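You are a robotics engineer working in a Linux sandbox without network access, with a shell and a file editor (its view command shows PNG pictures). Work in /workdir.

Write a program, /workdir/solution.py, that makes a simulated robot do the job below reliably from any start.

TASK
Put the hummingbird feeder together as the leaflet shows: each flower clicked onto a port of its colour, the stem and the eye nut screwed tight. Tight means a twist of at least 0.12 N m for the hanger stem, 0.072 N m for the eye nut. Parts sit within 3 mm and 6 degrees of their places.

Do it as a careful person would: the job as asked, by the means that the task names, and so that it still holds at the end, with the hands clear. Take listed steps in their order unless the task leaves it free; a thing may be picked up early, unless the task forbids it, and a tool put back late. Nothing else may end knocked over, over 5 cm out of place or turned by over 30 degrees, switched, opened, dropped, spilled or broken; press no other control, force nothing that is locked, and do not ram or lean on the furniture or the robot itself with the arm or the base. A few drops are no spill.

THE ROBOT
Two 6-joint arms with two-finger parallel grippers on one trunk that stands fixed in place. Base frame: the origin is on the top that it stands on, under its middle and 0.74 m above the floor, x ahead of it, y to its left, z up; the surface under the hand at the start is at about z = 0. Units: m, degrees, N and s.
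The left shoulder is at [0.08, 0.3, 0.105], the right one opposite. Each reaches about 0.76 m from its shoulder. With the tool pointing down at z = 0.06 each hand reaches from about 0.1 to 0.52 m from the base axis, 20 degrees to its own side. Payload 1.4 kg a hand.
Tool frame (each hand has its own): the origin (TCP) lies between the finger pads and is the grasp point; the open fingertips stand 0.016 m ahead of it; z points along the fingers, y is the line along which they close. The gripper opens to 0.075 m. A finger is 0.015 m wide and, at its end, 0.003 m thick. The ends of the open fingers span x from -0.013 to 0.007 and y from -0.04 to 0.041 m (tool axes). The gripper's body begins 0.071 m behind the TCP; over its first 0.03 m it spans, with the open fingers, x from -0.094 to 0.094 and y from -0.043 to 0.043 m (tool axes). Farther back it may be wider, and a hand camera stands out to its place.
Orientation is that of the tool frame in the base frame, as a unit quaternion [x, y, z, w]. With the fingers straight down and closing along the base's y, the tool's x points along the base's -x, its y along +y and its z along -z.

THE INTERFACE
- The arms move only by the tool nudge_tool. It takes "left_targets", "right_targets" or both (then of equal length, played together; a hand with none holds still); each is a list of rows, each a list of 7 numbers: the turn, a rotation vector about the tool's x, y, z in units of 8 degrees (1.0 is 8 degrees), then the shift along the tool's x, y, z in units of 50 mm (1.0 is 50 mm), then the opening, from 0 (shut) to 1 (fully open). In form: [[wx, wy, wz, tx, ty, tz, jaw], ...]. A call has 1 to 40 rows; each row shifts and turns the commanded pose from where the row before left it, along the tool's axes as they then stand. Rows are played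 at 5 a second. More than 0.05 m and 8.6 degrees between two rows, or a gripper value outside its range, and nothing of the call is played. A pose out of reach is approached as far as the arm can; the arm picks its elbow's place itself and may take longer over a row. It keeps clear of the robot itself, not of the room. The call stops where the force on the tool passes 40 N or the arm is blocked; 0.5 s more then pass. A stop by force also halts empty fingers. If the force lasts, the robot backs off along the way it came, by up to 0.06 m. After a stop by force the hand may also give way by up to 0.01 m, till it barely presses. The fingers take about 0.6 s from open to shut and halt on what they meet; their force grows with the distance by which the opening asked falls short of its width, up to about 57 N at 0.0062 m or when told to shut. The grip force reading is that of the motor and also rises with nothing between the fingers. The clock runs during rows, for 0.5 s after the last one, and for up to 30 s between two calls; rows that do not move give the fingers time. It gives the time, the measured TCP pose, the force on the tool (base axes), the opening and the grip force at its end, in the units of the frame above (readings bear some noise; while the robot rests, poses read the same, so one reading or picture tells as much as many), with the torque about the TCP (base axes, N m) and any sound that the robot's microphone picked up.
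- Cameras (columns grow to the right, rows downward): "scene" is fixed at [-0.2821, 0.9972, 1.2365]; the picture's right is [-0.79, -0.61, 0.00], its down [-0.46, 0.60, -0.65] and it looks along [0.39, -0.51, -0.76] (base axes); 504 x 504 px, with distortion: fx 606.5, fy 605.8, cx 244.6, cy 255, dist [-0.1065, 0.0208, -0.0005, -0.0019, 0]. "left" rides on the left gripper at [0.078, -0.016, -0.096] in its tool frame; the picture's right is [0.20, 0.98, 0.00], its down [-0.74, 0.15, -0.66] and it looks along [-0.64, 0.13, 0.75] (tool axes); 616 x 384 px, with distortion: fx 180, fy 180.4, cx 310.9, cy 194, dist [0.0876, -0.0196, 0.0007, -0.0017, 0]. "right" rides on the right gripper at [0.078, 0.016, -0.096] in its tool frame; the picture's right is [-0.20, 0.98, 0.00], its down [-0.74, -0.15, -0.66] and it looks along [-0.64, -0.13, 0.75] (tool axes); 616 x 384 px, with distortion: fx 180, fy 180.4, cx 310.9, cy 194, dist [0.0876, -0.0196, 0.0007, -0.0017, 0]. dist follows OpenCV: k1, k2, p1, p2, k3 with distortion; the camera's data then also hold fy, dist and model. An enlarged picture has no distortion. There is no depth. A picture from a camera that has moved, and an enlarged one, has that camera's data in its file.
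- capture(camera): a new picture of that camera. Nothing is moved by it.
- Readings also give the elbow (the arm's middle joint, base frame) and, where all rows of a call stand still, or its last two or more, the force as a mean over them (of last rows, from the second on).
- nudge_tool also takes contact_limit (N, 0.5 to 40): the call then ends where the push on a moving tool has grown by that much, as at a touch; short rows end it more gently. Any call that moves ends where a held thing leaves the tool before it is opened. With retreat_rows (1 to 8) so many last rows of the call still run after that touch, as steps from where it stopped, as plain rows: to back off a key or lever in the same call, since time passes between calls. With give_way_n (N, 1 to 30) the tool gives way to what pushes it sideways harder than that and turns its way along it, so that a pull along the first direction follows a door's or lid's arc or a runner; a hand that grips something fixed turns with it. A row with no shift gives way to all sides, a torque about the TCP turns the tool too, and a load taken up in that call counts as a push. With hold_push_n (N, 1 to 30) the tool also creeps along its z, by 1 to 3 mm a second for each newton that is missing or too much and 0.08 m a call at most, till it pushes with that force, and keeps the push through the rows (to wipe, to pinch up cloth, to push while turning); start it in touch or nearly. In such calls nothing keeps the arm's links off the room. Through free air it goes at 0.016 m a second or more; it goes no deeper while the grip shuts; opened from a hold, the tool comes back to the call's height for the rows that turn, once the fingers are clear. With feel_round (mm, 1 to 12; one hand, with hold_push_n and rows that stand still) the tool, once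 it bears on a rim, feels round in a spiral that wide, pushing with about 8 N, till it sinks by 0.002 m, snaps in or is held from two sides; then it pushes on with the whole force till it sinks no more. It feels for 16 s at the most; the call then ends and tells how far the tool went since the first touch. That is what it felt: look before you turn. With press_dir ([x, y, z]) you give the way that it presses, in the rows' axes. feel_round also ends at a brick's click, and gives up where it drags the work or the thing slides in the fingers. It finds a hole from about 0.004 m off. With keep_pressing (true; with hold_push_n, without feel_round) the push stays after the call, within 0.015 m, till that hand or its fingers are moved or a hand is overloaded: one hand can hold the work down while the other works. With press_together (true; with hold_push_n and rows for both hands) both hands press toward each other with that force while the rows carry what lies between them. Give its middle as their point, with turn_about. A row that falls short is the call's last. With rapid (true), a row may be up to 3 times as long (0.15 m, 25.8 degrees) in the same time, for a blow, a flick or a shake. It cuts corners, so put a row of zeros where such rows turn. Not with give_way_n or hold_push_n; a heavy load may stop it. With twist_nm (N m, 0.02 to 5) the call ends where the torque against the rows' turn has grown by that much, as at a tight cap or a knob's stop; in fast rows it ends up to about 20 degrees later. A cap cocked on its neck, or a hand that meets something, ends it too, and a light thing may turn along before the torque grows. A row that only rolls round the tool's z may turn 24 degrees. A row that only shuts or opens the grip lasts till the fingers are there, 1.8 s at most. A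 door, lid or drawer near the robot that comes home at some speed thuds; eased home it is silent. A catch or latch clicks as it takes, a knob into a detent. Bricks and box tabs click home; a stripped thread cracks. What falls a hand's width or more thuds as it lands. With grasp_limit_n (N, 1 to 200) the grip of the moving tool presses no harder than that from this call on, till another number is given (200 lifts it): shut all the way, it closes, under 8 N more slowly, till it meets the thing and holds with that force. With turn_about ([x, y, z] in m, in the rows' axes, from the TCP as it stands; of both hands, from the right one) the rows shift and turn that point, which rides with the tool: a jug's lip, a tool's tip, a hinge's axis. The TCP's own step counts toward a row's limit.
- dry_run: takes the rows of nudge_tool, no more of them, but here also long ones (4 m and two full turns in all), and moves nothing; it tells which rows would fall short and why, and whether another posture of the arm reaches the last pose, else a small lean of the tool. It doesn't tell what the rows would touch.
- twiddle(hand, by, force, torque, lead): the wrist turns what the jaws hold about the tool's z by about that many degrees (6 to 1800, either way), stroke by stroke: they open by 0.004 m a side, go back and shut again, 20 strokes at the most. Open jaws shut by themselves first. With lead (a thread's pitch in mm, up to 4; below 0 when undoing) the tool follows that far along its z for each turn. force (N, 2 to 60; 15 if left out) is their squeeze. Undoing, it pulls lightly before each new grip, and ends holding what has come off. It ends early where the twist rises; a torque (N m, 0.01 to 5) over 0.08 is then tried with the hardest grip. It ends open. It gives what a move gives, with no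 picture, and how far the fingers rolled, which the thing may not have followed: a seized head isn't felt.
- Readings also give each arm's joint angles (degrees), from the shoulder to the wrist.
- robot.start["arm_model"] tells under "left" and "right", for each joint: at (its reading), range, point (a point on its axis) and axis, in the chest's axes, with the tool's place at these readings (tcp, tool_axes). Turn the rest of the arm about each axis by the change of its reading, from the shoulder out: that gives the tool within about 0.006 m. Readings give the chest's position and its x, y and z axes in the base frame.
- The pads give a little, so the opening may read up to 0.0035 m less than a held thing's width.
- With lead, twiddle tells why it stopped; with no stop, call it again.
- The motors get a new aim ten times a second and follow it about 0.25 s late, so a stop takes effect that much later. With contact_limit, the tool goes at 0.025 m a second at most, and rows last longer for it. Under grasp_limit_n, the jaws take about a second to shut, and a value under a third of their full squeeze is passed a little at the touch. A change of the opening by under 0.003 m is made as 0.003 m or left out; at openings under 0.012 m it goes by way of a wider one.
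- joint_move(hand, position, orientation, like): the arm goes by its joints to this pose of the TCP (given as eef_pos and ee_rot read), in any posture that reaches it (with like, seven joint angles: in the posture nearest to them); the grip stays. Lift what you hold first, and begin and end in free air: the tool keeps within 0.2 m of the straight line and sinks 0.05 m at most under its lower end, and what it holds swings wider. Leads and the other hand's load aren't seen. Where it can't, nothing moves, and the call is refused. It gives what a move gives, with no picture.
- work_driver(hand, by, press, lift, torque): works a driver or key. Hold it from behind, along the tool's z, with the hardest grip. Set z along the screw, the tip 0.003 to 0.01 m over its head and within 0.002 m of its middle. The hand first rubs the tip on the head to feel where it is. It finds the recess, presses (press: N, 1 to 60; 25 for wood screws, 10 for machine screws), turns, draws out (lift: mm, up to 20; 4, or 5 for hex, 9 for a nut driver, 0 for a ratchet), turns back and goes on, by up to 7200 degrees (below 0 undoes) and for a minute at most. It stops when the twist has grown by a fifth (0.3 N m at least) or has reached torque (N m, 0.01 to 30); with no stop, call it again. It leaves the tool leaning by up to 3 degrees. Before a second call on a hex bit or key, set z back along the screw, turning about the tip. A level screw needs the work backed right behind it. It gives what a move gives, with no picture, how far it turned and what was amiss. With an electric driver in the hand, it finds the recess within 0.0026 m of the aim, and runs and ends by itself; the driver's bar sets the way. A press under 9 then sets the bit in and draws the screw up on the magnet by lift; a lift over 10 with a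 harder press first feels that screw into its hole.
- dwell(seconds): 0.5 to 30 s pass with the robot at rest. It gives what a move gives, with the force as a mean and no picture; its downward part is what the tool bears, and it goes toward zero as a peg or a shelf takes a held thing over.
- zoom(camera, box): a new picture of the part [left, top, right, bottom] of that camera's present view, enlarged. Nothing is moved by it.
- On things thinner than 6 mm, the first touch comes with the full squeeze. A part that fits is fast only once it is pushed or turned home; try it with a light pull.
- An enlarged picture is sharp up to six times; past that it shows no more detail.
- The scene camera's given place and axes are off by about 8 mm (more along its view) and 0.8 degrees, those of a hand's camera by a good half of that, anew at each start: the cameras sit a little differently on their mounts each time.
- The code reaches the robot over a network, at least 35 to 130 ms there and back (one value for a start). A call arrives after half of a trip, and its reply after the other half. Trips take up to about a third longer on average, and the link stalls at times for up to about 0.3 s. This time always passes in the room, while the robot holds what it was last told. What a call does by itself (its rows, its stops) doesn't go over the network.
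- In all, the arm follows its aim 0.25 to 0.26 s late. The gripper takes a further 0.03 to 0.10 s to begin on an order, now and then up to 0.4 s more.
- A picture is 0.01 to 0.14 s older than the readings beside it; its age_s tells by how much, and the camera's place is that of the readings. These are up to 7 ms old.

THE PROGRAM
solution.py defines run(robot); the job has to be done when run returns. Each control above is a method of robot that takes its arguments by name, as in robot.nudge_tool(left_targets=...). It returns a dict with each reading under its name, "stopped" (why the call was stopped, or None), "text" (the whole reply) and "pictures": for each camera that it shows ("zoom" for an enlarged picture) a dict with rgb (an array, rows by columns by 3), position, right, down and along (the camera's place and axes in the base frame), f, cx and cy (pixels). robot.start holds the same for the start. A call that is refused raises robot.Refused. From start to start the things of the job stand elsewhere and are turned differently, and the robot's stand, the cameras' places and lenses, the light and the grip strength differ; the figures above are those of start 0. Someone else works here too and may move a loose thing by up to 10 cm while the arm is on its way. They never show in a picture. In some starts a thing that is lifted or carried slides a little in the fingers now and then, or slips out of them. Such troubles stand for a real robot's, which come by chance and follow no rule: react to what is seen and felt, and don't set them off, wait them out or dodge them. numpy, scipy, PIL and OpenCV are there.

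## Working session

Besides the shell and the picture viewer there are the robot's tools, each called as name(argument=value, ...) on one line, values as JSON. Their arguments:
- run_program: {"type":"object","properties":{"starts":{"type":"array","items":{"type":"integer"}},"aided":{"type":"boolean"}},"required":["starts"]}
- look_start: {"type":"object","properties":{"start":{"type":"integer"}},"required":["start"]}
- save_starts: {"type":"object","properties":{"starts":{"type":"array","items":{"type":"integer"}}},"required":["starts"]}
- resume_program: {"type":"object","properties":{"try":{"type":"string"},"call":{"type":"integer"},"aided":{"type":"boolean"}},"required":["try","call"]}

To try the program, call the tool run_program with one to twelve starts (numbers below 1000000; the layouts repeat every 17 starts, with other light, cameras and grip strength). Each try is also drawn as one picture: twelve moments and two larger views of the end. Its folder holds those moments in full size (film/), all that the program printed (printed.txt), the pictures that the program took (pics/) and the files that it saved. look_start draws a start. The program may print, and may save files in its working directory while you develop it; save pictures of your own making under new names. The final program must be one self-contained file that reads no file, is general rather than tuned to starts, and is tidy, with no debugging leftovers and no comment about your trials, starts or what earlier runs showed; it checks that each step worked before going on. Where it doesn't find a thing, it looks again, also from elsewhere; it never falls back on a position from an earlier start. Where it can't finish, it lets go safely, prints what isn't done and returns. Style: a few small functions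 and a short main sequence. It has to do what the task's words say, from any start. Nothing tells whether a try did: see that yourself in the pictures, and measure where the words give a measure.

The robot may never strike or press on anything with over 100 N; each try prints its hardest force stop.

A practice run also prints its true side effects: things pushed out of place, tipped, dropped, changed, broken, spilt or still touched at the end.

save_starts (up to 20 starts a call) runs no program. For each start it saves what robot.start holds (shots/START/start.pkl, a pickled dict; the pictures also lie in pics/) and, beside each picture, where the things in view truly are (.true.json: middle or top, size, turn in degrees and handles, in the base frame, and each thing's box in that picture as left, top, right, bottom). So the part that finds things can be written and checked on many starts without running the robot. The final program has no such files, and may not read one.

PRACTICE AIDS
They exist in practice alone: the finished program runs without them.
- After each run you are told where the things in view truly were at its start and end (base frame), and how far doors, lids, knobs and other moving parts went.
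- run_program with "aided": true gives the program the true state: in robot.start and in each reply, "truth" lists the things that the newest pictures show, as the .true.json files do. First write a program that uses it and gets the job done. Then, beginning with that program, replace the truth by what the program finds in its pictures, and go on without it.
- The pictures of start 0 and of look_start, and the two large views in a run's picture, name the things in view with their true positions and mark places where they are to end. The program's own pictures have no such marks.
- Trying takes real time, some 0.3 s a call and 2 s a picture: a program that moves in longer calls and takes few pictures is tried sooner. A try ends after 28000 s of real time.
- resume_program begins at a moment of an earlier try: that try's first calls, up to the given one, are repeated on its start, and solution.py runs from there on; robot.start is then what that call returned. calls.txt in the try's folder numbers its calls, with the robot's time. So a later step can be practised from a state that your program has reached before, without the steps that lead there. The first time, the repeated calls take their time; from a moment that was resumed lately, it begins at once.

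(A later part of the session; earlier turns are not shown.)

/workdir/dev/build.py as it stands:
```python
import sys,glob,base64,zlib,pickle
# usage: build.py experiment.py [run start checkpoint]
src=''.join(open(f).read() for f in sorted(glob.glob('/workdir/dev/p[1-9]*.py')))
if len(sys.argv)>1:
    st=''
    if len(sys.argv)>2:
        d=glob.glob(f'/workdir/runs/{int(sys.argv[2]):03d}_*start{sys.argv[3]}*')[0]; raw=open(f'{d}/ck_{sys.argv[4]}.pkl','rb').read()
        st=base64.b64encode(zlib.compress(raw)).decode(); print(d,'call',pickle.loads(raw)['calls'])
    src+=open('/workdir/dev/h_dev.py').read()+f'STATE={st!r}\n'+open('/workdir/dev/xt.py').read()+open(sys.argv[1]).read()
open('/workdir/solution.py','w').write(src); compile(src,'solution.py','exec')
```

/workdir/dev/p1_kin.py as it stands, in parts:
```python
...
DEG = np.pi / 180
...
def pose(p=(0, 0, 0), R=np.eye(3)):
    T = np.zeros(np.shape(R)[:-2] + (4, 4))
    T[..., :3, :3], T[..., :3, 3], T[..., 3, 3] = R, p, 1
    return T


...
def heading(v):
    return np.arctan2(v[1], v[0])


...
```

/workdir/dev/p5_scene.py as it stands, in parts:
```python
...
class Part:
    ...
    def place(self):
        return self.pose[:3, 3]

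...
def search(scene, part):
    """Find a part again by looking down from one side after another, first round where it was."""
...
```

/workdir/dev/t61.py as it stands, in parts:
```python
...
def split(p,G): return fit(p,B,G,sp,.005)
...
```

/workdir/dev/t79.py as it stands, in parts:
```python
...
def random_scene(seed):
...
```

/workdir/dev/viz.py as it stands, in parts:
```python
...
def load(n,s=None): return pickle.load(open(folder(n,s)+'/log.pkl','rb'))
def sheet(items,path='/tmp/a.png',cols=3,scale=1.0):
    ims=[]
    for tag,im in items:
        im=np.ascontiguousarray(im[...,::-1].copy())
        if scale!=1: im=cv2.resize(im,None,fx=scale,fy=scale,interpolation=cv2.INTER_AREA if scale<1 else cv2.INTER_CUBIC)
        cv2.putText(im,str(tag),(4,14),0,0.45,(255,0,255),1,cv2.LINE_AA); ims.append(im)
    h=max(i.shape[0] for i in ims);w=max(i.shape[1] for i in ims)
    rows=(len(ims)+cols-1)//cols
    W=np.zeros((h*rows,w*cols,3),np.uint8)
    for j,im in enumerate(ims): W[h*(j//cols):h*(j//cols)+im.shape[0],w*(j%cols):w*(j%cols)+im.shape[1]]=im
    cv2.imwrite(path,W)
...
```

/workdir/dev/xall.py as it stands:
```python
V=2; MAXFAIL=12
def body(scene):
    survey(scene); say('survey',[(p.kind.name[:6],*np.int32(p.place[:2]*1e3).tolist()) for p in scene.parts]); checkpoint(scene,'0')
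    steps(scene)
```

run_program(starts=[129,130,131,132,133,134,135,136,137,138,139,140])

```text
start 129: the program ran to its end; ended at 986 s after 781 calls; force stops 0; side effects: none; picture: runs/035_start129/film.png
truly, at the start (base frame, m): nectar basin middle [0.262, 0.205, 0.042], turned -78.0 degrees; perch ring middle [0.353, 0.449, 0.006], turned 89.0 degrees; feeder cover middle [0.162, -0.01, 0.011], turned 164.0 degrees; sealing ring middle [0.064, 0.458, 0.004], turned 47.0 degrees; rain guard middle [0.451, 0.094, 0.014], turned -170.0 degrees; ant moat middle [0.517, -0.073, 0.013], turned 41.0 degrees; yellow feeding flower middle [0.186, -0.252, 0.006], turned -49.0 degrees; white feeding flower middle [0.128, -0.147, 0.006], turned 161.0 degrees; yellow feeding flower middle [0.444, -0.178, 0.006], turned 127.0 degrees; white feeding flower middle [0.247, -0.154, 0.006], turned 95.0 degrees; yellow feeding flower middle [0.34, -0.28, 0.006], turned 80.0 degrees; white feeding flower middle [0.254, -0.204, 0.006], turned 21.0 degrees; hanger stem middle [0.467, 0.587, 0.061], turned -74.0 degrees; eye nut middle [0.26, 0.6, 0.013], turned 61.0 degrees; leaflet middle [0.64, 0.389, 0.133], turned -90.0 degrees; notched upright middle [0.365, -0.715, 0.043], turned -82.0 degrees
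truly, at the end (base frame, m): nectar basin middle [0.221, 0.019, 0.042], turned -171.0 degrees; perch ring middle [0.221, 0.02, 0.036], turned -63.0 degrees; feeder cover middle [0.22, 0.02, 0.053], turned 116.0 degrees; sealing ring middle [0.221, 0.02, 0.068], turned -104.0 degrees; rain guard middle [0.222, 0.02, 0.142], turned 122.0 degrees; ant moat middle [0.221, 0.019, 0.169], turned 80.0 degrees; yellow feeding flower middle [0.217, -0.033, 0.054], turned -28.0 degrees; white feeding flower middle [0.173, -0.003, 0.054], turned 149.0 degrees; white feeding flower middle [0.224, 0.073, 0.054], turned 56.0 degrees; yellow feeding flower middle [0.268, 0.043, 0.054], turned -3.0 degrees; white feeding flower middle [0.264, -0.01, 0.054], turned 64.0 degrees; hanger stem middle [0.221, 0.019, 0.132], turned 112.0 degrees; eye nut middle [0.221, 0.019, 0.202], turned -22.0 degrees; green treat drum middle [0.255, -0.725, 0.019], turned -83.0 degrees; notched upright middle [0.365, -0.715, 0.043], turned -82.0 degrees; treat cup middle [0.135, -0.77, 0.018], turned -90.0 degrees
The feeder is put together.

start 130: the program ran to its end; ended at 933 s after 732 calls; force stops 0; side effects: none; picture: runs/035_start130/film.png
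truly, at the start (base frame, m): nectar basin middle [0.27, -0.088, 0.042], turned -74.0 degrees; perch ring middle [0.289, 0.192, 0.006], turned -57.0 degrees; feeder cover middle [0.302, -0.322, 0.011], turned -166.0 degrees; sealing ring middle [0.379, 0.397, 0.004], turned 32.0 degrees; rain guard middle [0.495, -0.226, 0.014], turned -151.0 degrees; ant moat middle [0.563, -0.379, 0.013], turned 56.0 degrees; yellow feeding flower middle [0.121, -0.185, 0.006], turned -72.0 degrees; white feeding flower middle [0.266, -0.462, 0.006], turned -41.0 degrees; yellow feeding flower middle [0.256, -0.546, 0.006], turned -150.0 degrees; white feeding flower middle [0.206, -0.6, 0.006], turned 64.0 degrees; yellow feeding flower middle [0.473, -0.515, 0.006], turned -167.0 degrees; white feeding flower middle [0.051, -0.452, 0.006], turned -24.0 degrees; hanger stem middle [0.29, 0.369, 0.061], turned -72.0 degrees; eye nut middle [0.476, 0.159, 0.013], turned 132.0 degrees; leaflet middle [0.625, 0.092, 0.133], turned -91.0 degrees
truly, at the end (base frame, m): nectar basin middle [0.261, 0.037, 0.042], turned 136.0 degrees; perch ring middle [0.262, 0.036, 0.036], turned 80.0 degrees; feeder cover middle [0.262, 0.037, 0.053], turned 81.0 degrees; sealing ring middle [0.262, 0.037, 0.068], turned 110.0 degrees; rain guard middle [0.261, 0.037, 0.142], turned 123.0 degrees; ant moat middle [0.261, 0.038, 0.169], turned 15.0 degrees; yellow feeding flower middle [0.243, 0.086, 0.054], turned 156.0 degrees; white feeding flower middle [0.209, 0.045, 0.054], turned -103.0 degrees; white feeding flower middle [0.28, -0.013, 0.054], turned 142.0 degrees; yellow feeding flower middle [0.228, -0.004, 0.054], turned 114.0 degrees; hanger stem middle [0.261, 0.037, 0.132],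 turned 36.0 degrees; eye nut middle [0.261, 0.037, 0.202], turned -149.0 degrees
The feeder is put together.

start 131: the program ran to its end; ended at 968 s after 743 calls; force stops 0; side effects: none; picture: runs/035_start131/film.png
truly, at the start (base frame, m): nectar basin middle [0.255, -0.001, 0.042], turned -175.0 degrees; perch ring middle [0.317, 0.245, 0.006], turned 171.0 degrees; feeder cover middle [0.259, -0.203, 0.011], turned -173.0 degrees; sealing ring middle [0.272, 0.476, 0.004], turned -14.0 degrees; rain guard middle [0.462, -0.134, 0.014], turned -155.0 degrees; ant moat middle [0.266, -0.405, 0.013], turned -117.0 degrees; yellow feeding flower middle [0.166, -0.403, 0.006], turned 158.0 degrees; white feeding flower middle [0.176, -0.351, 0.006], turned 109.0 degrees; yellow feeding flower middle [0.463, -0.277, 0.006], turned 107.0 degrees; white feeding flower middle [0.536, -0.425, 0.006], turned 153.0 degrees; yellow feeding flower middle [0.571, -0.339, 0.006], turned -66.0 degrees; white feeding flower middle [0.388, -0.333, 0.006], turned -42.0 degrees; hanger stem middle [0.254, 0.432, 0.061], turned -83.0 degrees; eye nut middle [0.172, 0.537, 0.013], turned -134.0 degrees; leaflet middle [0.599, 0.249, 0.133], turned -90.0 degrees
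truly, at the end (base frame, m): nectar basin middle [0.249, -0.002, 0.042], turned 175.0 degrees; perch ring middle [0.25, -0.004, 0.036], turned 121.0 degrees; feeder cover middle [0.25, -0.001, 0.053], turned 148.0 degrees; sealing ring middle [0.25, -0.001, 0.068], turned 121.0 degrees; rain guard middle [0.25, -0.001, 0.142], turned -114.0 degrees; ant moat middle [0.249, -0.003, 0.169], turned 87.0 degrees; white feeding flower middle [0.225, 0.045, 0.054], turned -111.0 degrees; yellow feeding flower middle [0.197, 0.0, 0.054], turned 168.0 degrees; white feeding flower middle [0.303, -0.003, 0.054], turned -139.0 degrees; yellow feeding flower middle [0.278, 0.044, 0.054], turned -16.0 degrees; white feeding flower middle [0.222, -0.046, 0.054], turned 25.0 degrees; eye nut middle [0.249, -0.002, 0.202], turned -9.0 degrees; leaflet middle [0.599, 0.249, 0.133], turned -90.0 degrees
The feeder is put together.

start 132: the program ran to its end; ended at 1037 s after 820 calls; force stops 0; side effects: none; picture: runs/035_start132/film.png
truly, at the start (base frame, m): nectar basin middle [0.305, -0.193, 0.042], turned -100.0 degrees; perch ring middle [0.331, 0.079, 0.006], turned -85.0 degrees; feeder cover middle [0.331, -0.415, 0.011], turned 90.0 degrees; sealing ring middle [0.073, 0.052, 0.004], turned 75.0 degrees; rain guard middle [0.577, -0.472, 0.014], turned -117.0 degrees; ant moat middle [0.298, -0.56, 0.013], turned -34.0 degrees; yellow feeding flower middle [0.168, -0.621, 0.006], turned 97.0 degrees; white feeding flower middle [0.415, -0.583, 0.006], turned -149.0 degrees; yellow feeding flower middle [0.245, -0.64, 0.006], turned 13.0 degrees; white feeding flower middle [0.178, -0.437, 0.006], turned -60.0 degrees; yellow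 feeding flower middle [0.019, -0.43, 0.006], turned 49.0 degrees; white feeding flower middle [0.535, -0.259, 0.006], turned 112.0 degrees; hanger stem middle [0.36, 0.244, 0.061], turned -67.0 degrees; eye nut middle [0.265, 0.258, 0.013], turned -80.0 degrees; leaflet middle [0.601, 0.017, 0.133], turned -96.0 degrees
truly, at the end (base frame, m): nectar basin middle [0.246, 0.043, 0.042], turned -40.0 degrees; perch ring middle [0.246, 0.044, 0.036], turned -12.0 degrees; feeder cover middle [0.246, 0.044, 0.053], turned 148.0 degrees; rain guard middle [0.247, 0.043, 0.142], turned -73.0 degrees; ant moat middle [0.245, 0.044, 0.169], turned 58.0 degrees; white feeding flower middle [0.218, -0.001, 0.054], turned 5.0 degrees; yellow feeding flower middle [0.193, 0.046, 0.054], turned -124.0 degrees; white feeding flower middle [0.221, 0.091, 0.054], turned 168.0 degrees; hanger stem middle [0.246, 0.043, 0.132], turned -175.0 degrees; eye nut middle [0.246, 0.043, 0.202], turned 174.0 degrees
The feeder is put together.

start 133: the program ran to its end; ended at 1021 s after 914 calls; force stops 0; side effects: none; picture: runs/035_start133/film.png
truly, at the start (base frame, m): nectar basin middle [0.238, 0.277, 0.042], turned 93.0 degrees; perch ring middle [0.284, 0.498, 0.006], turned -85.0 degrees; feeder cover middle [0.236, 0.03, 0.011], turned -125.0 degrees; sealing ring middle [0.283, 0.771, 0.004], turned -117.0 degrees; rain guard middle [0.52, 0.136, 0.014], turned 26.0 degrees; ant moat middle [0.249, -0.223, 0.013], turned 153.0 degrees; yellow feeding flower middle [0.279, -0.121, 0.006], turned -152.0 degrees; white feeding flower middle [0.137, -0.118, 0.006], turned -119.0 degrees; yellow feeding flower middle [0.161, -0.233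, 0.006], turned 67.0 degrees; white feeding flower middle [0.385, 0.055, 0.006], turned -104.0 degrees; white feeding flower middle [-0.001, 0.082, 0.006], turned -77.0 degrees; hanger stem middle [0.251, 0.681, 0.061], turned -103.0 degrees; eye nut middle [0.029, 0.645, 0.013], turned 165.0 degrees; leaflet middle [0.54, 0.486, 0.133], turned -95.0 degrees; notched upright middle [0.315, -0.665, 0.043], turned -82.0 degrees
truly, at the end (base frame, m): nectar basin middle [0.231, 0.031, 0.042], turned 37.0 degrees; perch ring middle [0.23, 0.032, 0.036], turned 127.0 degrees; feeder cover middle [0.231, 0.031, 0.053], turned -139.0 degrees; rain guard middle [0.231, 0.032, 0.142], turned -33.0 degrees; ant moat middle [0.231, 0.031, 0.169], turned -167.0 degrees; yellow feeding flower middle [0.214, -0.019, 0.054], turned -114.0 degrees; white feeding flower middle [0.179, 0.021, 0.054], turned -134.0 degrees; yellow feeding flower middle [0.196, 0.071, 0.054], turned 122.0 degrees; white feeding flower middle [0.248, 0.081, 0.054], turned 165.0 degrees; yellow feeding flower middle [0.283, 0.042, 0.054], turned 70.0 degrees; hanger stem middle [0.231, 0.031, 0.132], turned 93.0 degrees; eye nut middle [0.231, 0.031, 0.202], turned -18.0 degrees; green treat drum middle [0.205, -0.675, 0.019], turned -83.0 degrees; notched upright middle [0.315, -0.665, 0.043], turned -82.0 degrees; leaflet middle [0.54, 0.486, 0.133], turned -95.0 degrees; notched upright middle [0.315, -0.74, 0.043], turned -96.0 degrees
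The feeder is put together.

start 134: the program ran to its end; ended at 1066 s after 834 calls; force stops 0; side effects: none; picture: runs/035_start134/film.png
truly, at the start (base frame, m): nectar basin middle [0.23, -0.025, 0.042], turned -87.0 degrees; perch ring middle [0.317, 0.209, 0.006], turned -81.0 degrees; feeder cover middle [0.235, -0.25, 0.011], turned -70.0 degrees; sealing ring middle [0.333, 0.415, 0.004], turned -29.0 degrees; rain guard middle [0.4, -0.185, 0.014], turned -90.0 degrees; ant moat middle [0.205, -0.45, 0.013], turned 101.0 degrees; yellow feeding flower middle [0.4, -0.294, 0.006], turned 7.0 degrees; white feeding flower middle [0.37, -0.415, 0.006], turned -107.0 degrees; yellow feeding flower middle [0.384, -0.47, 0.006], turned 99.0 degrees; white feeding flower middle [0.031, -0.15, 0.006], turned -171.0 degrees; yellow feeding flower middle [0.268, -0.395, 0.006], turned -174.0 degrees; white feeding flower middle [0.033, -0.421, 0.006], turned -48.0 degrees; hanger stem middle [0.345, 0.367, 0.061], turned -64.0 degrees; eye nut middle [0.157, 0.255, 0.013], turned -6.0 degrees; leaflet middle [0.577, 0.059, 0.133], turned -91.0 degrees
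truly, at the end (base frame, m): nectar basin middle [0.243, 0.025, 0.042], turned -150.0 degrees; perch ring middle [0.244, 0.026, 0.036], turned -169.0 degrees; feeder cover middle [0.242, 0.025, 0.053], turned -50.0 degrees; sealing ring middle [0.243, 0.026, 0.068], turned 126.0 degrees; rain guard middle [0.243, 0.026, 0.142], turned -74.0 degrees; ant moat middle [0.243, 0.026, 0.169], turned -161.0 degrees; yellow feeding flower middle [0.202, -0.009, 0.054], turned 39.0 degrees; white feeding flower middle [0.252, -0.027, 0.054], turned -45.0 degrees; yellow feeding flower middle [0.292, 0.008, 0.054], turned -129.0 degrees; white feeding flower middle [0.192, 0.043, 0.054], turned -177.0 degrees; yellow feeding flower middle [0.233, 0.077, 0.054], turned -136.0 degrees; hanger stem middle [0.243, 0.025, 0.132], turned 154.0 degrees; eye nut middle [0.243, 0.025, 0.202], turned -116.0 degrees
The feeder is put together.

start 135: the program ran to its end; ended at 1080 s after 805 calls; force stops 0; side effects: none; picture: runs/035_start135/film.png
truly, at the start (base frame, m): nectar basin middle [0.295, -0.231, 0.042], turned -93.0 degrees; perch ring middle [0.232, 0.038, 0.006], turned -86.0 degrees; feeder cover middle [0.275, -0.438, 0.011], turned -101.0 degrees; sealing ring middle [0.307, 0.211, 0.004], turned -177.0 degrees; rain guard middle [0.488, -0.405, 0.014], turned 91.0 degrees; ant moat middle [0.097, -0.514, 0.013], turned 172.0 degrees; yellow feeding flower middle [0.148, -0.437, 0.006], turned -156.0 degrees; white feeding flower middle [0.546, -0.508, 0.006], turned -138.0 degrees; yellow feeding flower middle [0.326, -0.581, 0.006], turned -99.0 degrees; white feeding flower middle [0.052, -0.706, 0.006], turned 106.0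 degrees; yellow feeding flower middle [0.105, -0.64, 0.006], turned 105.0 degrees; white feeding flower middle [0.441, -0.576, 0.006], turned 98.0 degrees; hanger stem middle [0.434, 0.17, 0.061], turned -57.0 degrees; eye nut middle [0.127, 0.197, 0.013], turned -111.0 degrees; leaflet middle [0.562, -0.095, 0.133], turned -95.0 degrees
truly, at the end (base frame, m): nectar basin middle [0.254, 0.018, 0.042], turned -68.0 degrees; perch ring middle [0.253, 0.019, 0.036], turned -93.0 degrees; feeder cover middle [0.254, 0.019, 0.053], turned -37.0 degrees; sealing ring middle [0.254, 0.019, 0.068], turned 123.0 degrees; rain guard middle [0.253, 0.019, 0.142], turned 144.0 degrees; ant moat middle [0.253, 0.019, 0.169], turned -51.0 degrees; yellow feeding flower middle [0.222, -0.023, 0.054], turned -53.0 degrees; white feeding flower middle [0.202, 0.026, 0.054], turned -73.0 degrees; yellow feeding flower middle [0.233, 0.068, 0.054], turned -73.0 degrees; white feeding flower middle [0.275, -0.03, 0.054], turned 163.0 degrees; hanger stem middle [0.254, 0.018, 0.132], turned -150.0 degrees; eye nut middle [0.254, 0.018, 0.202], turned -124.0 degrees
The feeder is put together.

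start 136: the program ran to its end; ended at 1021 s after 809 calls; force stops 0; side effects: none; picture: runs/035_start136/film.png
truly, at the start (base frame, m): nectar basin middle [0.288, 0.194, 0.042], turned -93.0 degrees; perch ring middle [0.297, 0.489, 0.006], turned -83.0 degrees; feeder cover middle [0.279, -0.076, 0.011], turned -96.0 degrees; rain guard middle [0.457, 0.111, 0.014], turned -86.0 degrees; ant moat middle [0.441, -0.027, 0.013], turned -74.0 degrees; yellow feeding flower middle [0.575, -0.065, 0.006], turned 72.0 degrees; white feeding flower middle [0.045, -0.117, 0.006], turned -17.0 degrees; yellow feeding flower middle [0.327, -0.225, 0.006], turned -50.0 degrees; white feeding flower middle [0.155, 0.148, 0.006], turned -115.0 degrees; yellow feeding flower middle [0.457, -0.183, 0.006], turned 39.0 degrees; white feeding flower middle [0.069, 0.102, 0.006], turned -110.0 degrees; hanger stem middle [0.295, 0.66, 0.061], turned -90.0 degrees; eye nut middle [0.425, 0.733, 0.013], turned 108.0 degrees; leaflet middle [0.614, 0.452, 0.133], turned -85.0 degrees; notched upright middle [0.365, -0.715, 0.043], turned -82.0 degrees
truly, at the end (base frame, m): nectar basin middle [0.254, 0.024, 0.042], turned 147.0 degrees; perch ring middle [0.255, 0.024, 0.036], turned 98.0 degrees; feeder cover middle [0.254, 0.025, 0.053], turned 79.0 degrees; rain guard middle [0.253, 0.024, 0.142], turned -141.0 degrees; ant moat middle [0.253, 0.024, 0.169], turned -67.0 degrees; yellow feeding flower middle [0.305, 0.015, 0.054], turned 99.0 degrees; white feeding flower middle [0.271, -0.025, 0.054], turned 15.0 degrees; yellow feeding flower middle [0.219, -0.015, 0.054], turned -65.0 degrees; yellow feeding flower middle [0.236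, 0.076, 0.054], turned -13.0 degrees; white feeding flower middle [0.202, 0.036, 0.054], turned -177.0 degrees; eye nut middle [0.254, 0.024, 0.202], turned -25.0 degrees; green treat drum middle [0.255, -0.725, 0.019], turned -83.0 degrees; notched upright middle [0.365, -0.715, 0.043], turned -82.0 degrees; treat cup middle [0.135, -0.77, 0.018], turned -90.0 degrees; notched upright middle [0.365, -0.79, 0.043], turned -96.0 degrees; leaflet middle [0.614, 0.452, 0.133], turned -85.0 degrees
The feeder is put together.

start 137: the program ran to its end; ended at 1013 s after 803 calls; force stops 0; side effects: none; picture: runs/035_start137/film.png
truly, at the start (base frame, m): nectar basin middle [0.258, -0.185, 0.042], turned 174.0 degrees; perch ring middle [0.245, 0.098, 0.006], turned 172.0 degrees; feeder cover middle [0.123, -0.473, 0.011], turned -96.0 degrees; sealing ring middle [0.307, 0.342, 0.004], turned 32.0 degrees; rain guard middle [0.455, -0.381, 0.014], turned -57.0 degrees; ant moat middle [0.183, -0.672, 0.013], turned -84.0 degrees; yellow feeding flower middle [0.319, -0.56, 0.006], turned 1.0 degrees; white feeding flower middle [0.34, -0.649, 0.006], turned -96.0 degrees; yellow feeding flower middle [0.293, -0.474, 0.006], turned -79.0 degrees; white feeding flower middle [0.406, -0.65, 0.006], turned -8.0 degrees; yellow feeding flower middle [0.499, -0.606, 0.006], turned 159.0 degrees; white feeding flower middle [0.136, -0.337, 0.006], turned -126.0 degrees; hanger stem middle [0.333, 0.266, 0.061], turned -93.0 degrees; eye nut middle [0.419, 0.038, 0.013], turned -1.0 degrees; leaflet middle [0.585, 0.007, 0.133], turned -101.0 degrees
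truly, at the end (base frame, m): nectar basin middle [0.239, 0.02, 0.042], turned -148.0 degrees; perch ring middle [0.238, 0.02, 0.036], turned -170.0 degrees; feeder cover middle [0.238, 0.021, 0.053], turned 50.0 degrees; sealing ring middle [0.238, 0.021, 0.068], turned -81.0 degrees; rain guard middle [0.239, 0.019, 0.142], turned 4.0 degrees; ant moat middle [0.239, 0.019, 0.169], turned 49.0 degrees; yellow feeding flower middle [0.279, -0.013, 0.054], turned 79.0 degrees; white feeding flower middle [0.197, 0.055, 0.054], turned 34.0 degrees; yellow feeding flower middle [0.188, 0.002, 0.054], turned 26.0 degrees; white feeding flower middle [0.288, 0.039, 0.054], turned 87.0 degrees; yellow feeding flower middle [0.247, 0.073, 0.054], turned -76.0 degrees; white feeding flower middle [0.229, -0.032, 0.054], turned 55.0 degrees; hanger stem middle [0.239, 0.02, 0.132], turned -163.0 degrees; eye nut middle [0.239, 0.02, 0.202], turned -103.0 degrees
The feeder is put together.

start 138: the program ran to its end; ended at 1071 s after 807 calls; force stops 0; side effects: none; picture: runs/035_start138/film.png
truly, at the start (base frame, m): nectar basin middle [0.274, 0.04, 0.042], turned -68.0 degrees; perch ring middle [0.303, 0.274, 0.006], turned 89.0 degrees; feeder cover middle [0.278, -0.187, 0.011], turned 91.0 degrees; sealing ring middle [0.144, 0.43, 0.004], turned -49.0 degrees; rain guard middle [0.551, -0.089, 0.014], turned -136.0 degrees; ant moat middle [0.412, -0.296, 0.013], turned -16.0 degrees; yellow feeding flower middle [0.435, -0.421, 0.006], turned -79.0 degrees; white feeding flower middle [0.151, -0.265, 0.006], turned 47.0 degrees; yellow feeding flower middle [0.212, -0.308, 0.006], turned -4.0 degrees; white feeding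 flower middle [0.537, -0.29, 0.006], turned -71.0 degrees; yellow feeding flower middle [0.221, -0.372, 0.006], turned -177.0 degrees; white feeding flower middle [0.101, -0.061, 0.006], turned 81.0 degrees; hanger stem middle [0.308, 0.418, 0.061], turned -119.0 degrees; eye nut middle [0.231, 0.486, 0.013], turned 149.0 degrees; leaflet middle [0.574, 0.27, 0.133], turned -100.0 degrees
truly, at the end (base frame, m): nectar basin middle [0.228, 0.016, 0.042], turned -89.0 degrees; perch ring middle [0.229, 0.017, 0.036], turned 15.0 degrees; feeder cover middle [0.229, 0.017, 0.053], turned 114.0 degrees; rain guard middle [0.229, 0.017, 0.142], turned -112.0 degrees; ant moat middle [0.228, 0.015, 0.169], turned 32.0 degrees; yellow feeding flower middle [0.277, 0.039, 0.054], turned -29.0 degrees; white feeding flower middle [0.272, -0.014, 0.054], turned 23.0 degrees; yellow feeding flower middle [0.224, -0.036, 0.054], turned 83.0 degrees; white feeding flower middle [0.234, 0.069, 0.054], turned -29.0 degrees; white feeding flower middle [0.181, -0.005, 0.054], turned 95.0 degrees; hanger stem middle [0.228, 0.016, 0.132], turned 121.0 degrees; eye nut middle [0.228, 0.016, 0.202], turned -1.0 degrees; leaflet middle [0.574, 0.27, 0.133], turned -100.0 degrees
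The feeder is put together.

start 139: the program ran to its end; ended at 1106 s after 896 calls; force stops 0; side effects: none; picture: runs/035_start139/film.png
truly, at the start (base frame, m): nectar basin middle [0.365, -0.157, 0.042], turned -179.0 degrees; perch ring middle [0.24, 0.104, 0.006], turned 82.0 degrees; feeder cover middle [0.232, -0.418, 0.011], turned -53.0 degrees; sealing ring middle [0.452, 0.136, 0.004], turned -126.0 degrees; rain guard middle [0.587, -0.308, 0.014], turned 75.0 degrees; ant moat middle [0.5, -0.454, 0.013], turned 171.0 degrees; yellow feeding flower middle [0.18, -0.578, 0.006], turned 147.0 degrees; white feeding flower middle [0.245, -0.696, 0.006], turned 165.0 degrees; yellow feeding flower middle [0.406, -0.496, 0.006], turned 154.0 degrees; white feeding flower middle [0.494, -0.595, 0.006], turned -105.0 degrees; yellow feeding flower middle [0.601, -0.483, 0.006], turned -34.0 degrees; white feeding flower middle [0.199, -0.639, 0.006], turned 139.0 degrees; hanger stem middle [0.427, 0.22, 0.061], turned -84.0 degrees; eye nut middle [0.351, 0.331, 0.013], turned -173.0 degrees; leaflet middle [0.603, 0.032, 0.133], turned -86.0 degrees
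truly, at the end (base frame, m): nectar basin middle [0.223, 0.024, 0.042], turned 152.0 degrees; perch ring middle [0.224, 0.024, 0.036], turned -1.0 degrees; feeder cover middle [0.223, 0.024, 0.053], turned -43.0 degrees; sealing ring middle [0.223, 0.024, 0.068], turned 128.0 degrees; rain guard middle [0.224, 0.024, 0.142], turned 121.0 degrees; ant moat middle [0.223, 0.023, 0.169], turned -100.0 degrees; yellow feeding flower middle [0.187, -0.014, 0.054], turned -131.0 degrees; yellow feeding flower middle [0.208, 0.075, 0.054], turned 171.0 degrees; white feeding flower middle [0.238, -0.026, 0.054], turned -59.0 degrees; yellow feeding flower middle [0.275, 0.012, 0.054], turned 95.0 degrees; white feeding flower middle [0.171, 0.036, 0.054], turned -130.0 degrees; hanger stem middle [0.223, 0.024, 0.132], turned 152.0 degrees; eye nut middle [0.223, 0.024, 0.202], turned -27.0 degrees
The feeder is put together.

start 140: the program ran to its end; ended at 1050 s after 829 calls; force stops 0; side effects: none; picture: runs/035_start140/film.png
truly, at the start (base frame, m): nectar basin middle [0.278, -0.224, 0.042], turned -87.0 degrees; perch ring middle [0.301, 0.008, 0.006], turned -76.0 degrees; feeder cover middle [0.235, -0.45, 0.011], turned -70.0 degrees; sealing ring middle [0.123, -0.054, 0.004], turned 161.0 degrees; rain guard middle [0.462, -0.369, 0.014], turned -95.0 degrees; ant moat middle [0.418, -0.504, 0.013], turned -79.0 degrees; yellow feeding flower middle [0.401, -0.589, 0.006], turned 157.0 degrees; white feeding flower middle [0.113, -0.589, 0.006], turned 178.0 degrees; yellow feeding flower middle [0.291, -0.688, 0.006], turned -142.0 degrees; white feeding flower middle [0.043, -0.443, 0.006], turned 107.0 degrees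; yellow feeding flower middle [0.278, -0.611, 0.006], turned 2.0 degrees; white feeding flower middle [0.444, -0.67, 0.006], turned 65.0 degrees; hanger stem middle [0.218, 0.206, 0.061], turned -129.0 degrees; eye nut middle [0.061, 0.106, 0.013], turned -164.0 degrees; leaflet middle [0.571, -0.076, 0.133], turned -89.0 degrees
truly, at the end (base frame, m): nectar basin middle [0.26, 0.041, 0.042], turned -90.0 degrees; perch ring middle [0.261, 0.041, 0.036], turned -96.0 degrees; feeder cover middle [0.26, 0.04, 0.053], turned -14.0 degrees; rain guard middle [0.261, 0.042, 0.142], turned -51.0 degrees; ant moat middle [0.26, 0.042, 0.169], turned -12.0 degrees; yellow feeding flower middle [0.247, -0.011, 0.054], turned -142.0 degrees; white feeding flower middle [0.273, 0.092, 0.054], turned 178.0 degrees; white feeding flower middle [0.209, 0.026, 0.054], turned 147.0 degrees; yellow feeding flower middle [0.222, 0.077, 0.054], turned 89.0 degrees; eye nut middle [0.26, 0.041, 0.202], turned 28.0 degrees
The feeder is put together.
```

```bash
cd /workdir/dev; cp ../solution.py clean_035.py; mkdir -p bak13; cp p[1-9]*.py bak13/; wc -l rand1.txt; grep -v "fails 0" rand1.txt | cut -c1-330; ls ../runs/035_start129 ../runs/035_start129/film; head -c 600 ../runs/035_start129/calls.txt
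```

```text
217 rand1.txt
6 22s putdowns 3 fails 7 {'no way to take the lying nut'} STOPPED[mount eye nut: no way to take the lying nut] [('basin', 239, 20), ('lying nut', 139, 258)]
22 45s putdowns 3 fails 1 {"out of the left arm's reach"}
98 9s putdowns 1 fails 7 {'no way to take the sealing ring'} STOPPED[mount sealing ring: no way to take the sealing ring] [('basin', 239, 20), ('sealing ring', 0, 278)]
112 5s putdowns 1 fails 7 {'no way to take the yellow flower'} STOPPED[mount yellow flower: no way to take the yellow flower] [('basin', 179, -59), ('yellow flower', 356, -242), ('yellow flower', 123, -287)]
152 7s putdowns 1 fails 7 {'no way to take the white flower'} STOPPED[mount white flower: no way to take the white flower] [('basin', 240, 19), ('white flower', 548, -361), ('white flower', 445, -710), ('white flower', 103, -746)]
209 8s putdowns 2 fails 1 {"out of the right arm's reach"}
../runs/035_start129:
calls.txt
film
film.png
pics
printed.txt
solution.py

../runs/035_start129/film:
00_0s.png
01_57s.png
02_80s.png
03_149s.png
04_184s.png
05_254s.png
06_317s.png
07_433s.png
08_534s.png
09_729s.png
10_854s.png
11_986s.png
1 1.8 s nudge_tool
2 5.2 s nudge_tool
3 5.3 s zoom
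4 5.4 s zoom
5 8.0 s nudge_tool
6 8.0 s zoom
7 8.1 s zoom
8 8.2 s zoom
9 8.3 s zoom
10 10.9 s nudge_tool
11 10.9 s zoom
12 11.0 s zoom
13 13.2 s nudge_tool
14 13.3 s zoom
15 13.4 s zoom
16 16.0 s nudge_tool
17 16.1 s zoom
18 16.1 s zoom
19 16.2 s zoom
20 16.3 s zoom
21 18.9 s nudge_tool
22 19.0 s zoom
23 19.0 s zoom
24 21.2 s nudge_tool
25 21.3 s zoom
26 21.4 s zoom
27 24.0 s nudge_tool
28 24.1 s zoom
29 24.2 s zoom
30 24.2 s zoom
31 24.3 s zoom
32 26.9 s nudge_tool
33 27.0 s zoom
34 27.1 s zoom
35 57.4 s nudge_tool
36 57.5 s zoom
37 57.5 s zo
```

View /workdir/runs/035_start132/film.png

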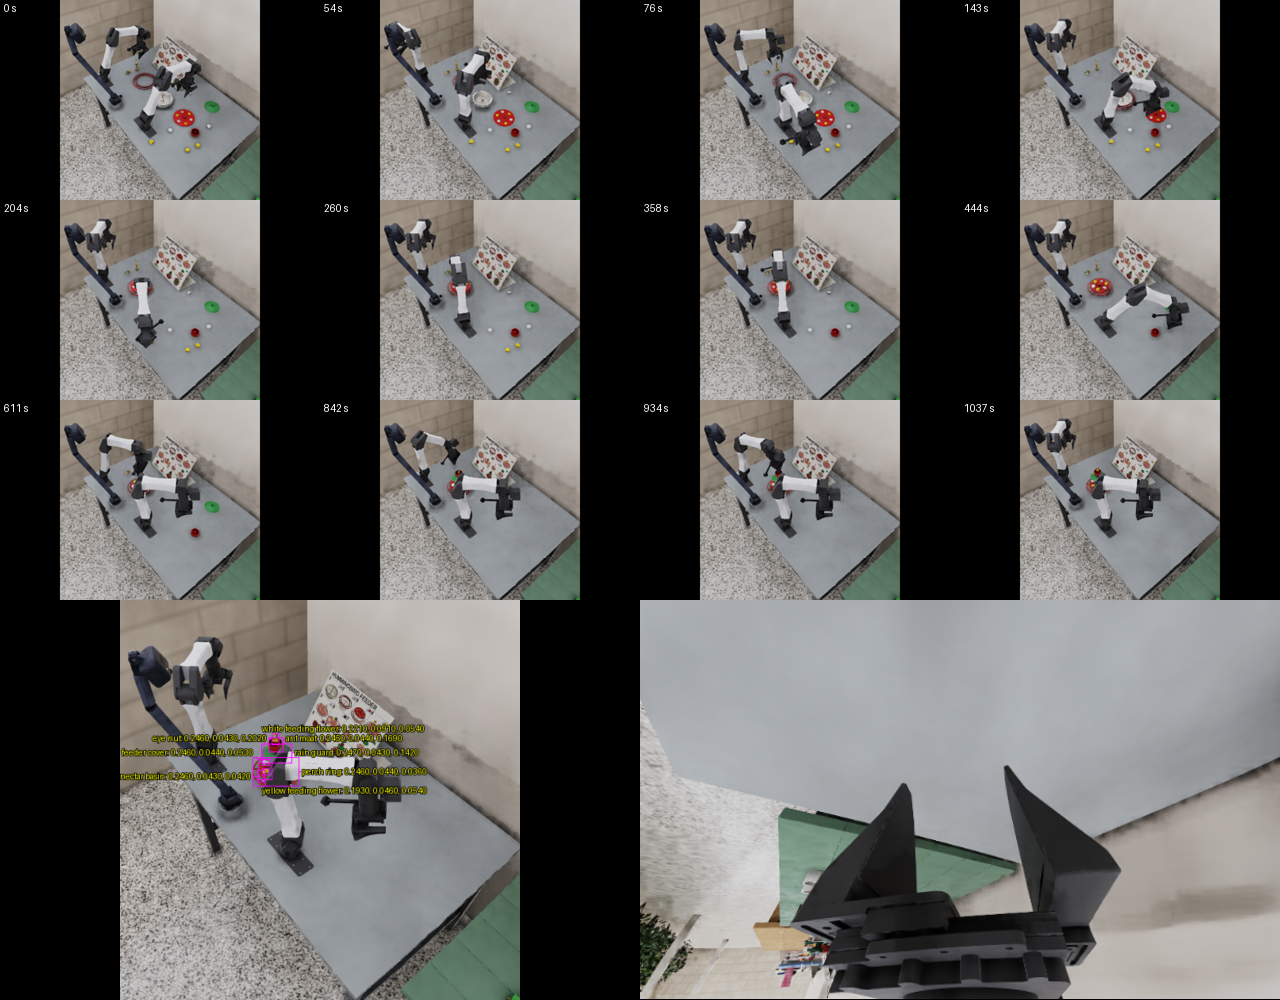

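```bash
cd /workdir/dev; ls ../runs/035_start132/pics | wc -l; ls ../runs/035_start132/pics | tail -4; cat > endm.py <<'E'
import sys,glob,cv2,numpy as np,re
run=sys.argv[1]; frac=float(sys.argv[2]); ims=[]
for d in sorted(glob.glob(f'/workdir/runs/{int(run):03d}_start*')):
    fs=sorted(glob.glob(d+'/pics/*.png')+glob.glob(d+'/pics/*.jpg'),key=lambda f:int(re.search(r'/(\d+)[^/]*$',f)[1]))
    if frac<0: f=fs[int(frac)]
    else:
        # the last picture before green shows in the middle: the feeder with its flowers and stem
        k=len(fs)//2
        for k in range(len(fs)//2,len(fs)):
            im=cv2.imread(fs[k]).astype(int); h,w=im.shape[:2]; c=im[h//4:3*h//4,w//4:3*w//4]
            if ((c[...,1]-c[...,2])>35).mean()>.25: break
        f=fs[k-int(frac)]
    im=cv2.resize(cv2.imread(f),(480,300),interpolation=cv2.INTER_AREA); cv2.putText(im,d[-8:]+' '+f.split('/')[-1],(4,16),0,.5,(255,0,0),1); ims.append(im)
while len(ims)%3: ims.append(ims[0]*0)
cv2.imwrite('/tmp/a.png',np.vstack([np.hstack(ims[i:i+3]) for i in range(0,len(ims),3)]))
E
python3 endm.py 35 2; cp /tmp/a.png /tmp/b.png; python3 endm.py 35 -1
```

```text
436
854_zoom.json
854_zoom.png
863_zoom.json
863_zoom.png
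```

View /tmp/b.png

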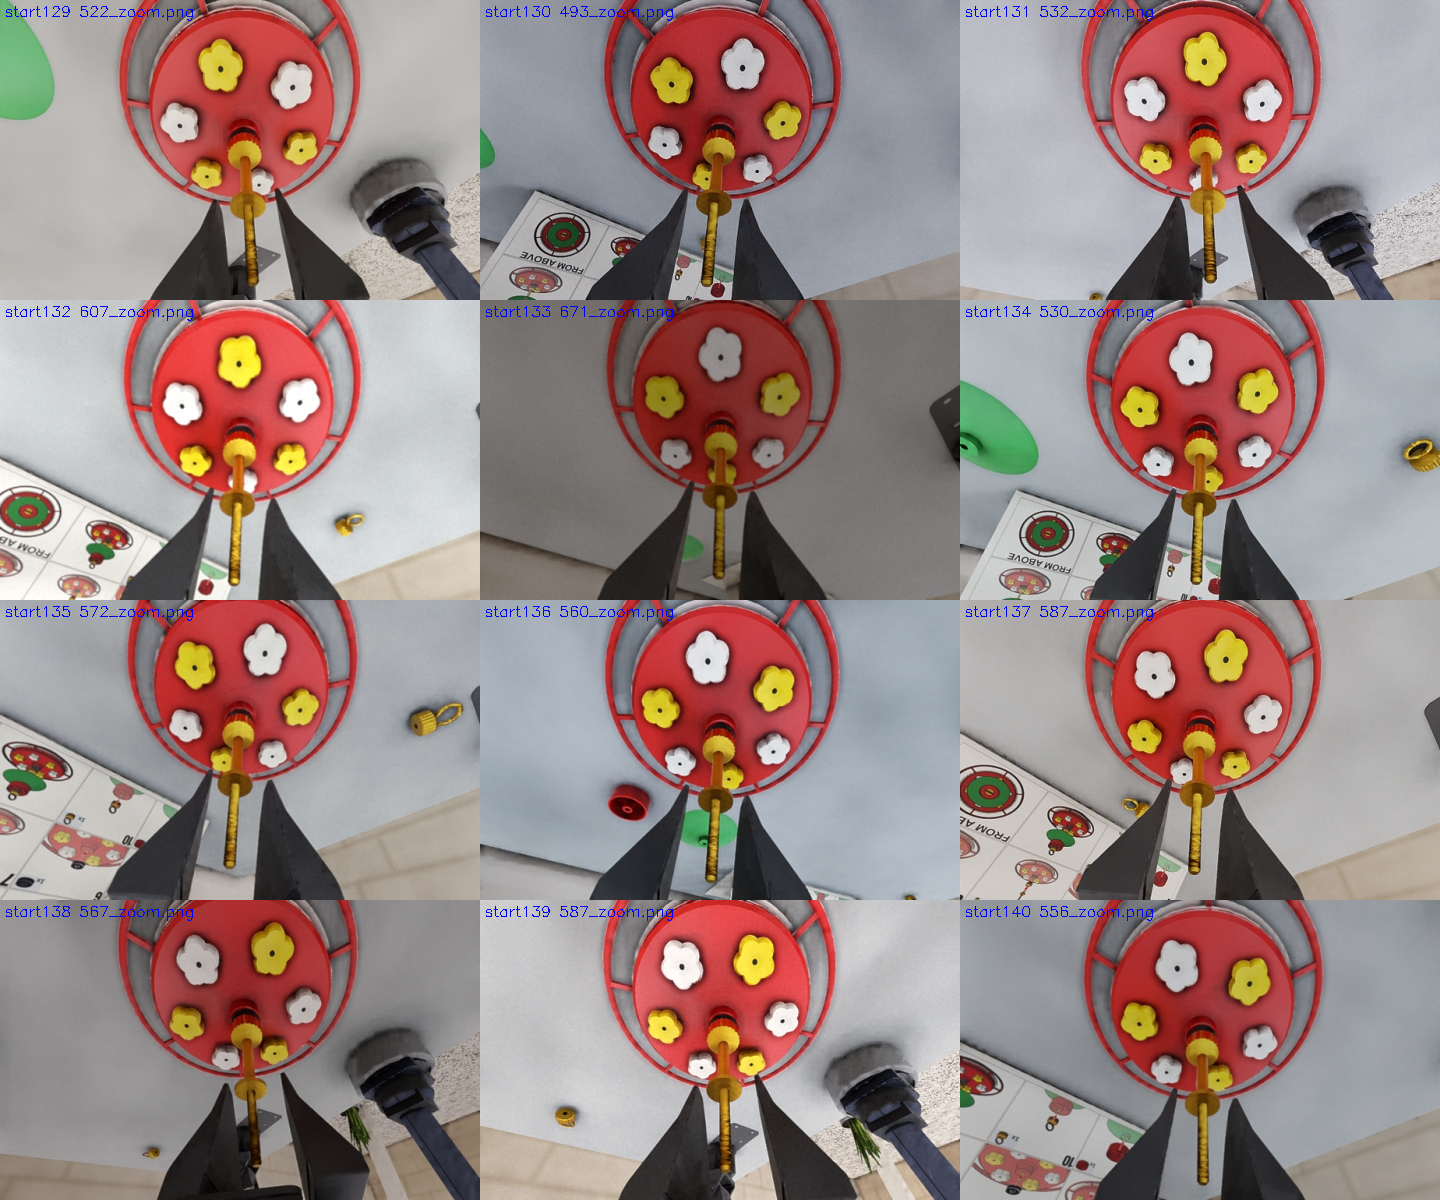

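```bash
cd /workdir/dev; cat > endm2.py <<'E'
import sys,glob,cv2,numpy as np,re
run=sys.argv[1]; ims=[]
for d in sorted(glob.glob(f'/workdir/runs/{int(run):03d}_start*')):
    fs=sorted(glob.glob(d+'/pics/*.png'),key=lambda f:int(re.search(r'/(\d+)[^/]*$',f)[1]))
    # pictures full of the red cover, grouped into visits; show the last one of the fourth visit after the survey
    red=[]
    for f in fs[30:]:
        im=cv2.imread(f).astype(int); red.append(((im[...,2]-im[...,1])>60).mean())
    red=np.array(red)>.13; ends=[k for k in range(len(red)-3) if red[k] and not red[k+1:k+4].any()]
    f=fs[30+ends[int(sys.argv[2])]]
    im=cv2.resize(cv2.imread(f),(400,250),interpolation=cv2.INTER_AREA); cv2.putText(im,d[-8:]+' '+f.split('/')[-1],(4,16),0,.5,(255,0,0),1); ims.append(im)
while len(ims)%3: ims.append(ims[0]*0)
cv2.imwrite('/tmp/a.png',np.vstack([np.hstack(ims[i:i+3]) for i in range(0,len(ims),3)]))
E
python3 endm2.py 35 3
cat > t80.py <<'E'
from t79 import *
for s in (152,6):
    sc=random_scene(s); print(s,[(p.kind.name[:8],*np.int32(p.place[:2]*1e3).tolist(),int(heading(p.pose[:,0])/DEG)) for p in sc.parts],sc.leaflet[:2,3],heading(sc.leaflet[:,0])/DEG)
E
python3 t80.py
```

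```text
152 [('cover', 271, -487, -75), ('basin', 294, -239, -36), ('perch ri', 229, 23, -44), ('rain gua', 486, -524, -158), ('ant moat', 28, -621, 129), ('hanger s', 467, 271, -131), ('yellow f', 99, -692, -54), ('yellow f', 22, -505, 61), ('yellow f', 247, -769, 85), ('lying nu', 276, 183, 57), ('sealing ', 22, -110, -8), ('white fl', 548, -361, 58), ('white fl', 445, -710, 155), ('white fl', 103, -746, 67)] [ 0.47 -0.11] -10.159315876291707
6 [('cover', 221, -309, 119), ('basin', 267, -55, 18), ('perch ri', 325, 160, -6), ('rain gua', 433, -241, 38), ('ant moat', 353, -419, 158), ('hanger s', 487, 367, 150), ('yellow f', 535, -242, 130), ('yellow f', 282, -502, 23), ('yellow f', 482, -645, -37), ('lying nu', 139, 258, 54), ('sealing ', 69, -127, 33), ('white fl', 473, -405, -123), ('white fl', 613, -228, 162), ('white fl', 450, -495, -46)] [0.48 0.08] -4.7258569234785694
```

View /tmp/a.png

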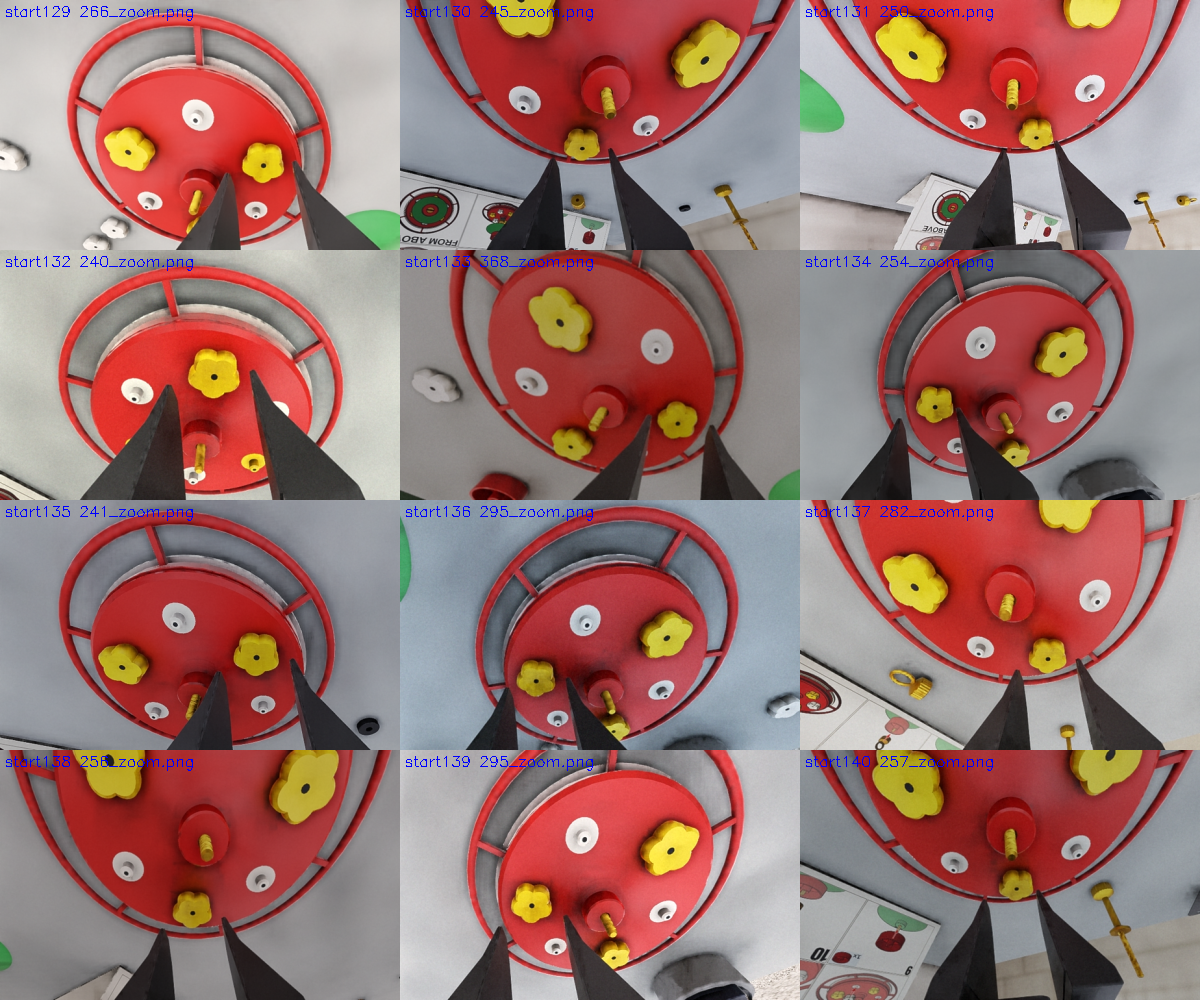

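```bash
cd /workdir/dev; python3 build.py xall.py
```

```text
(no output)
```

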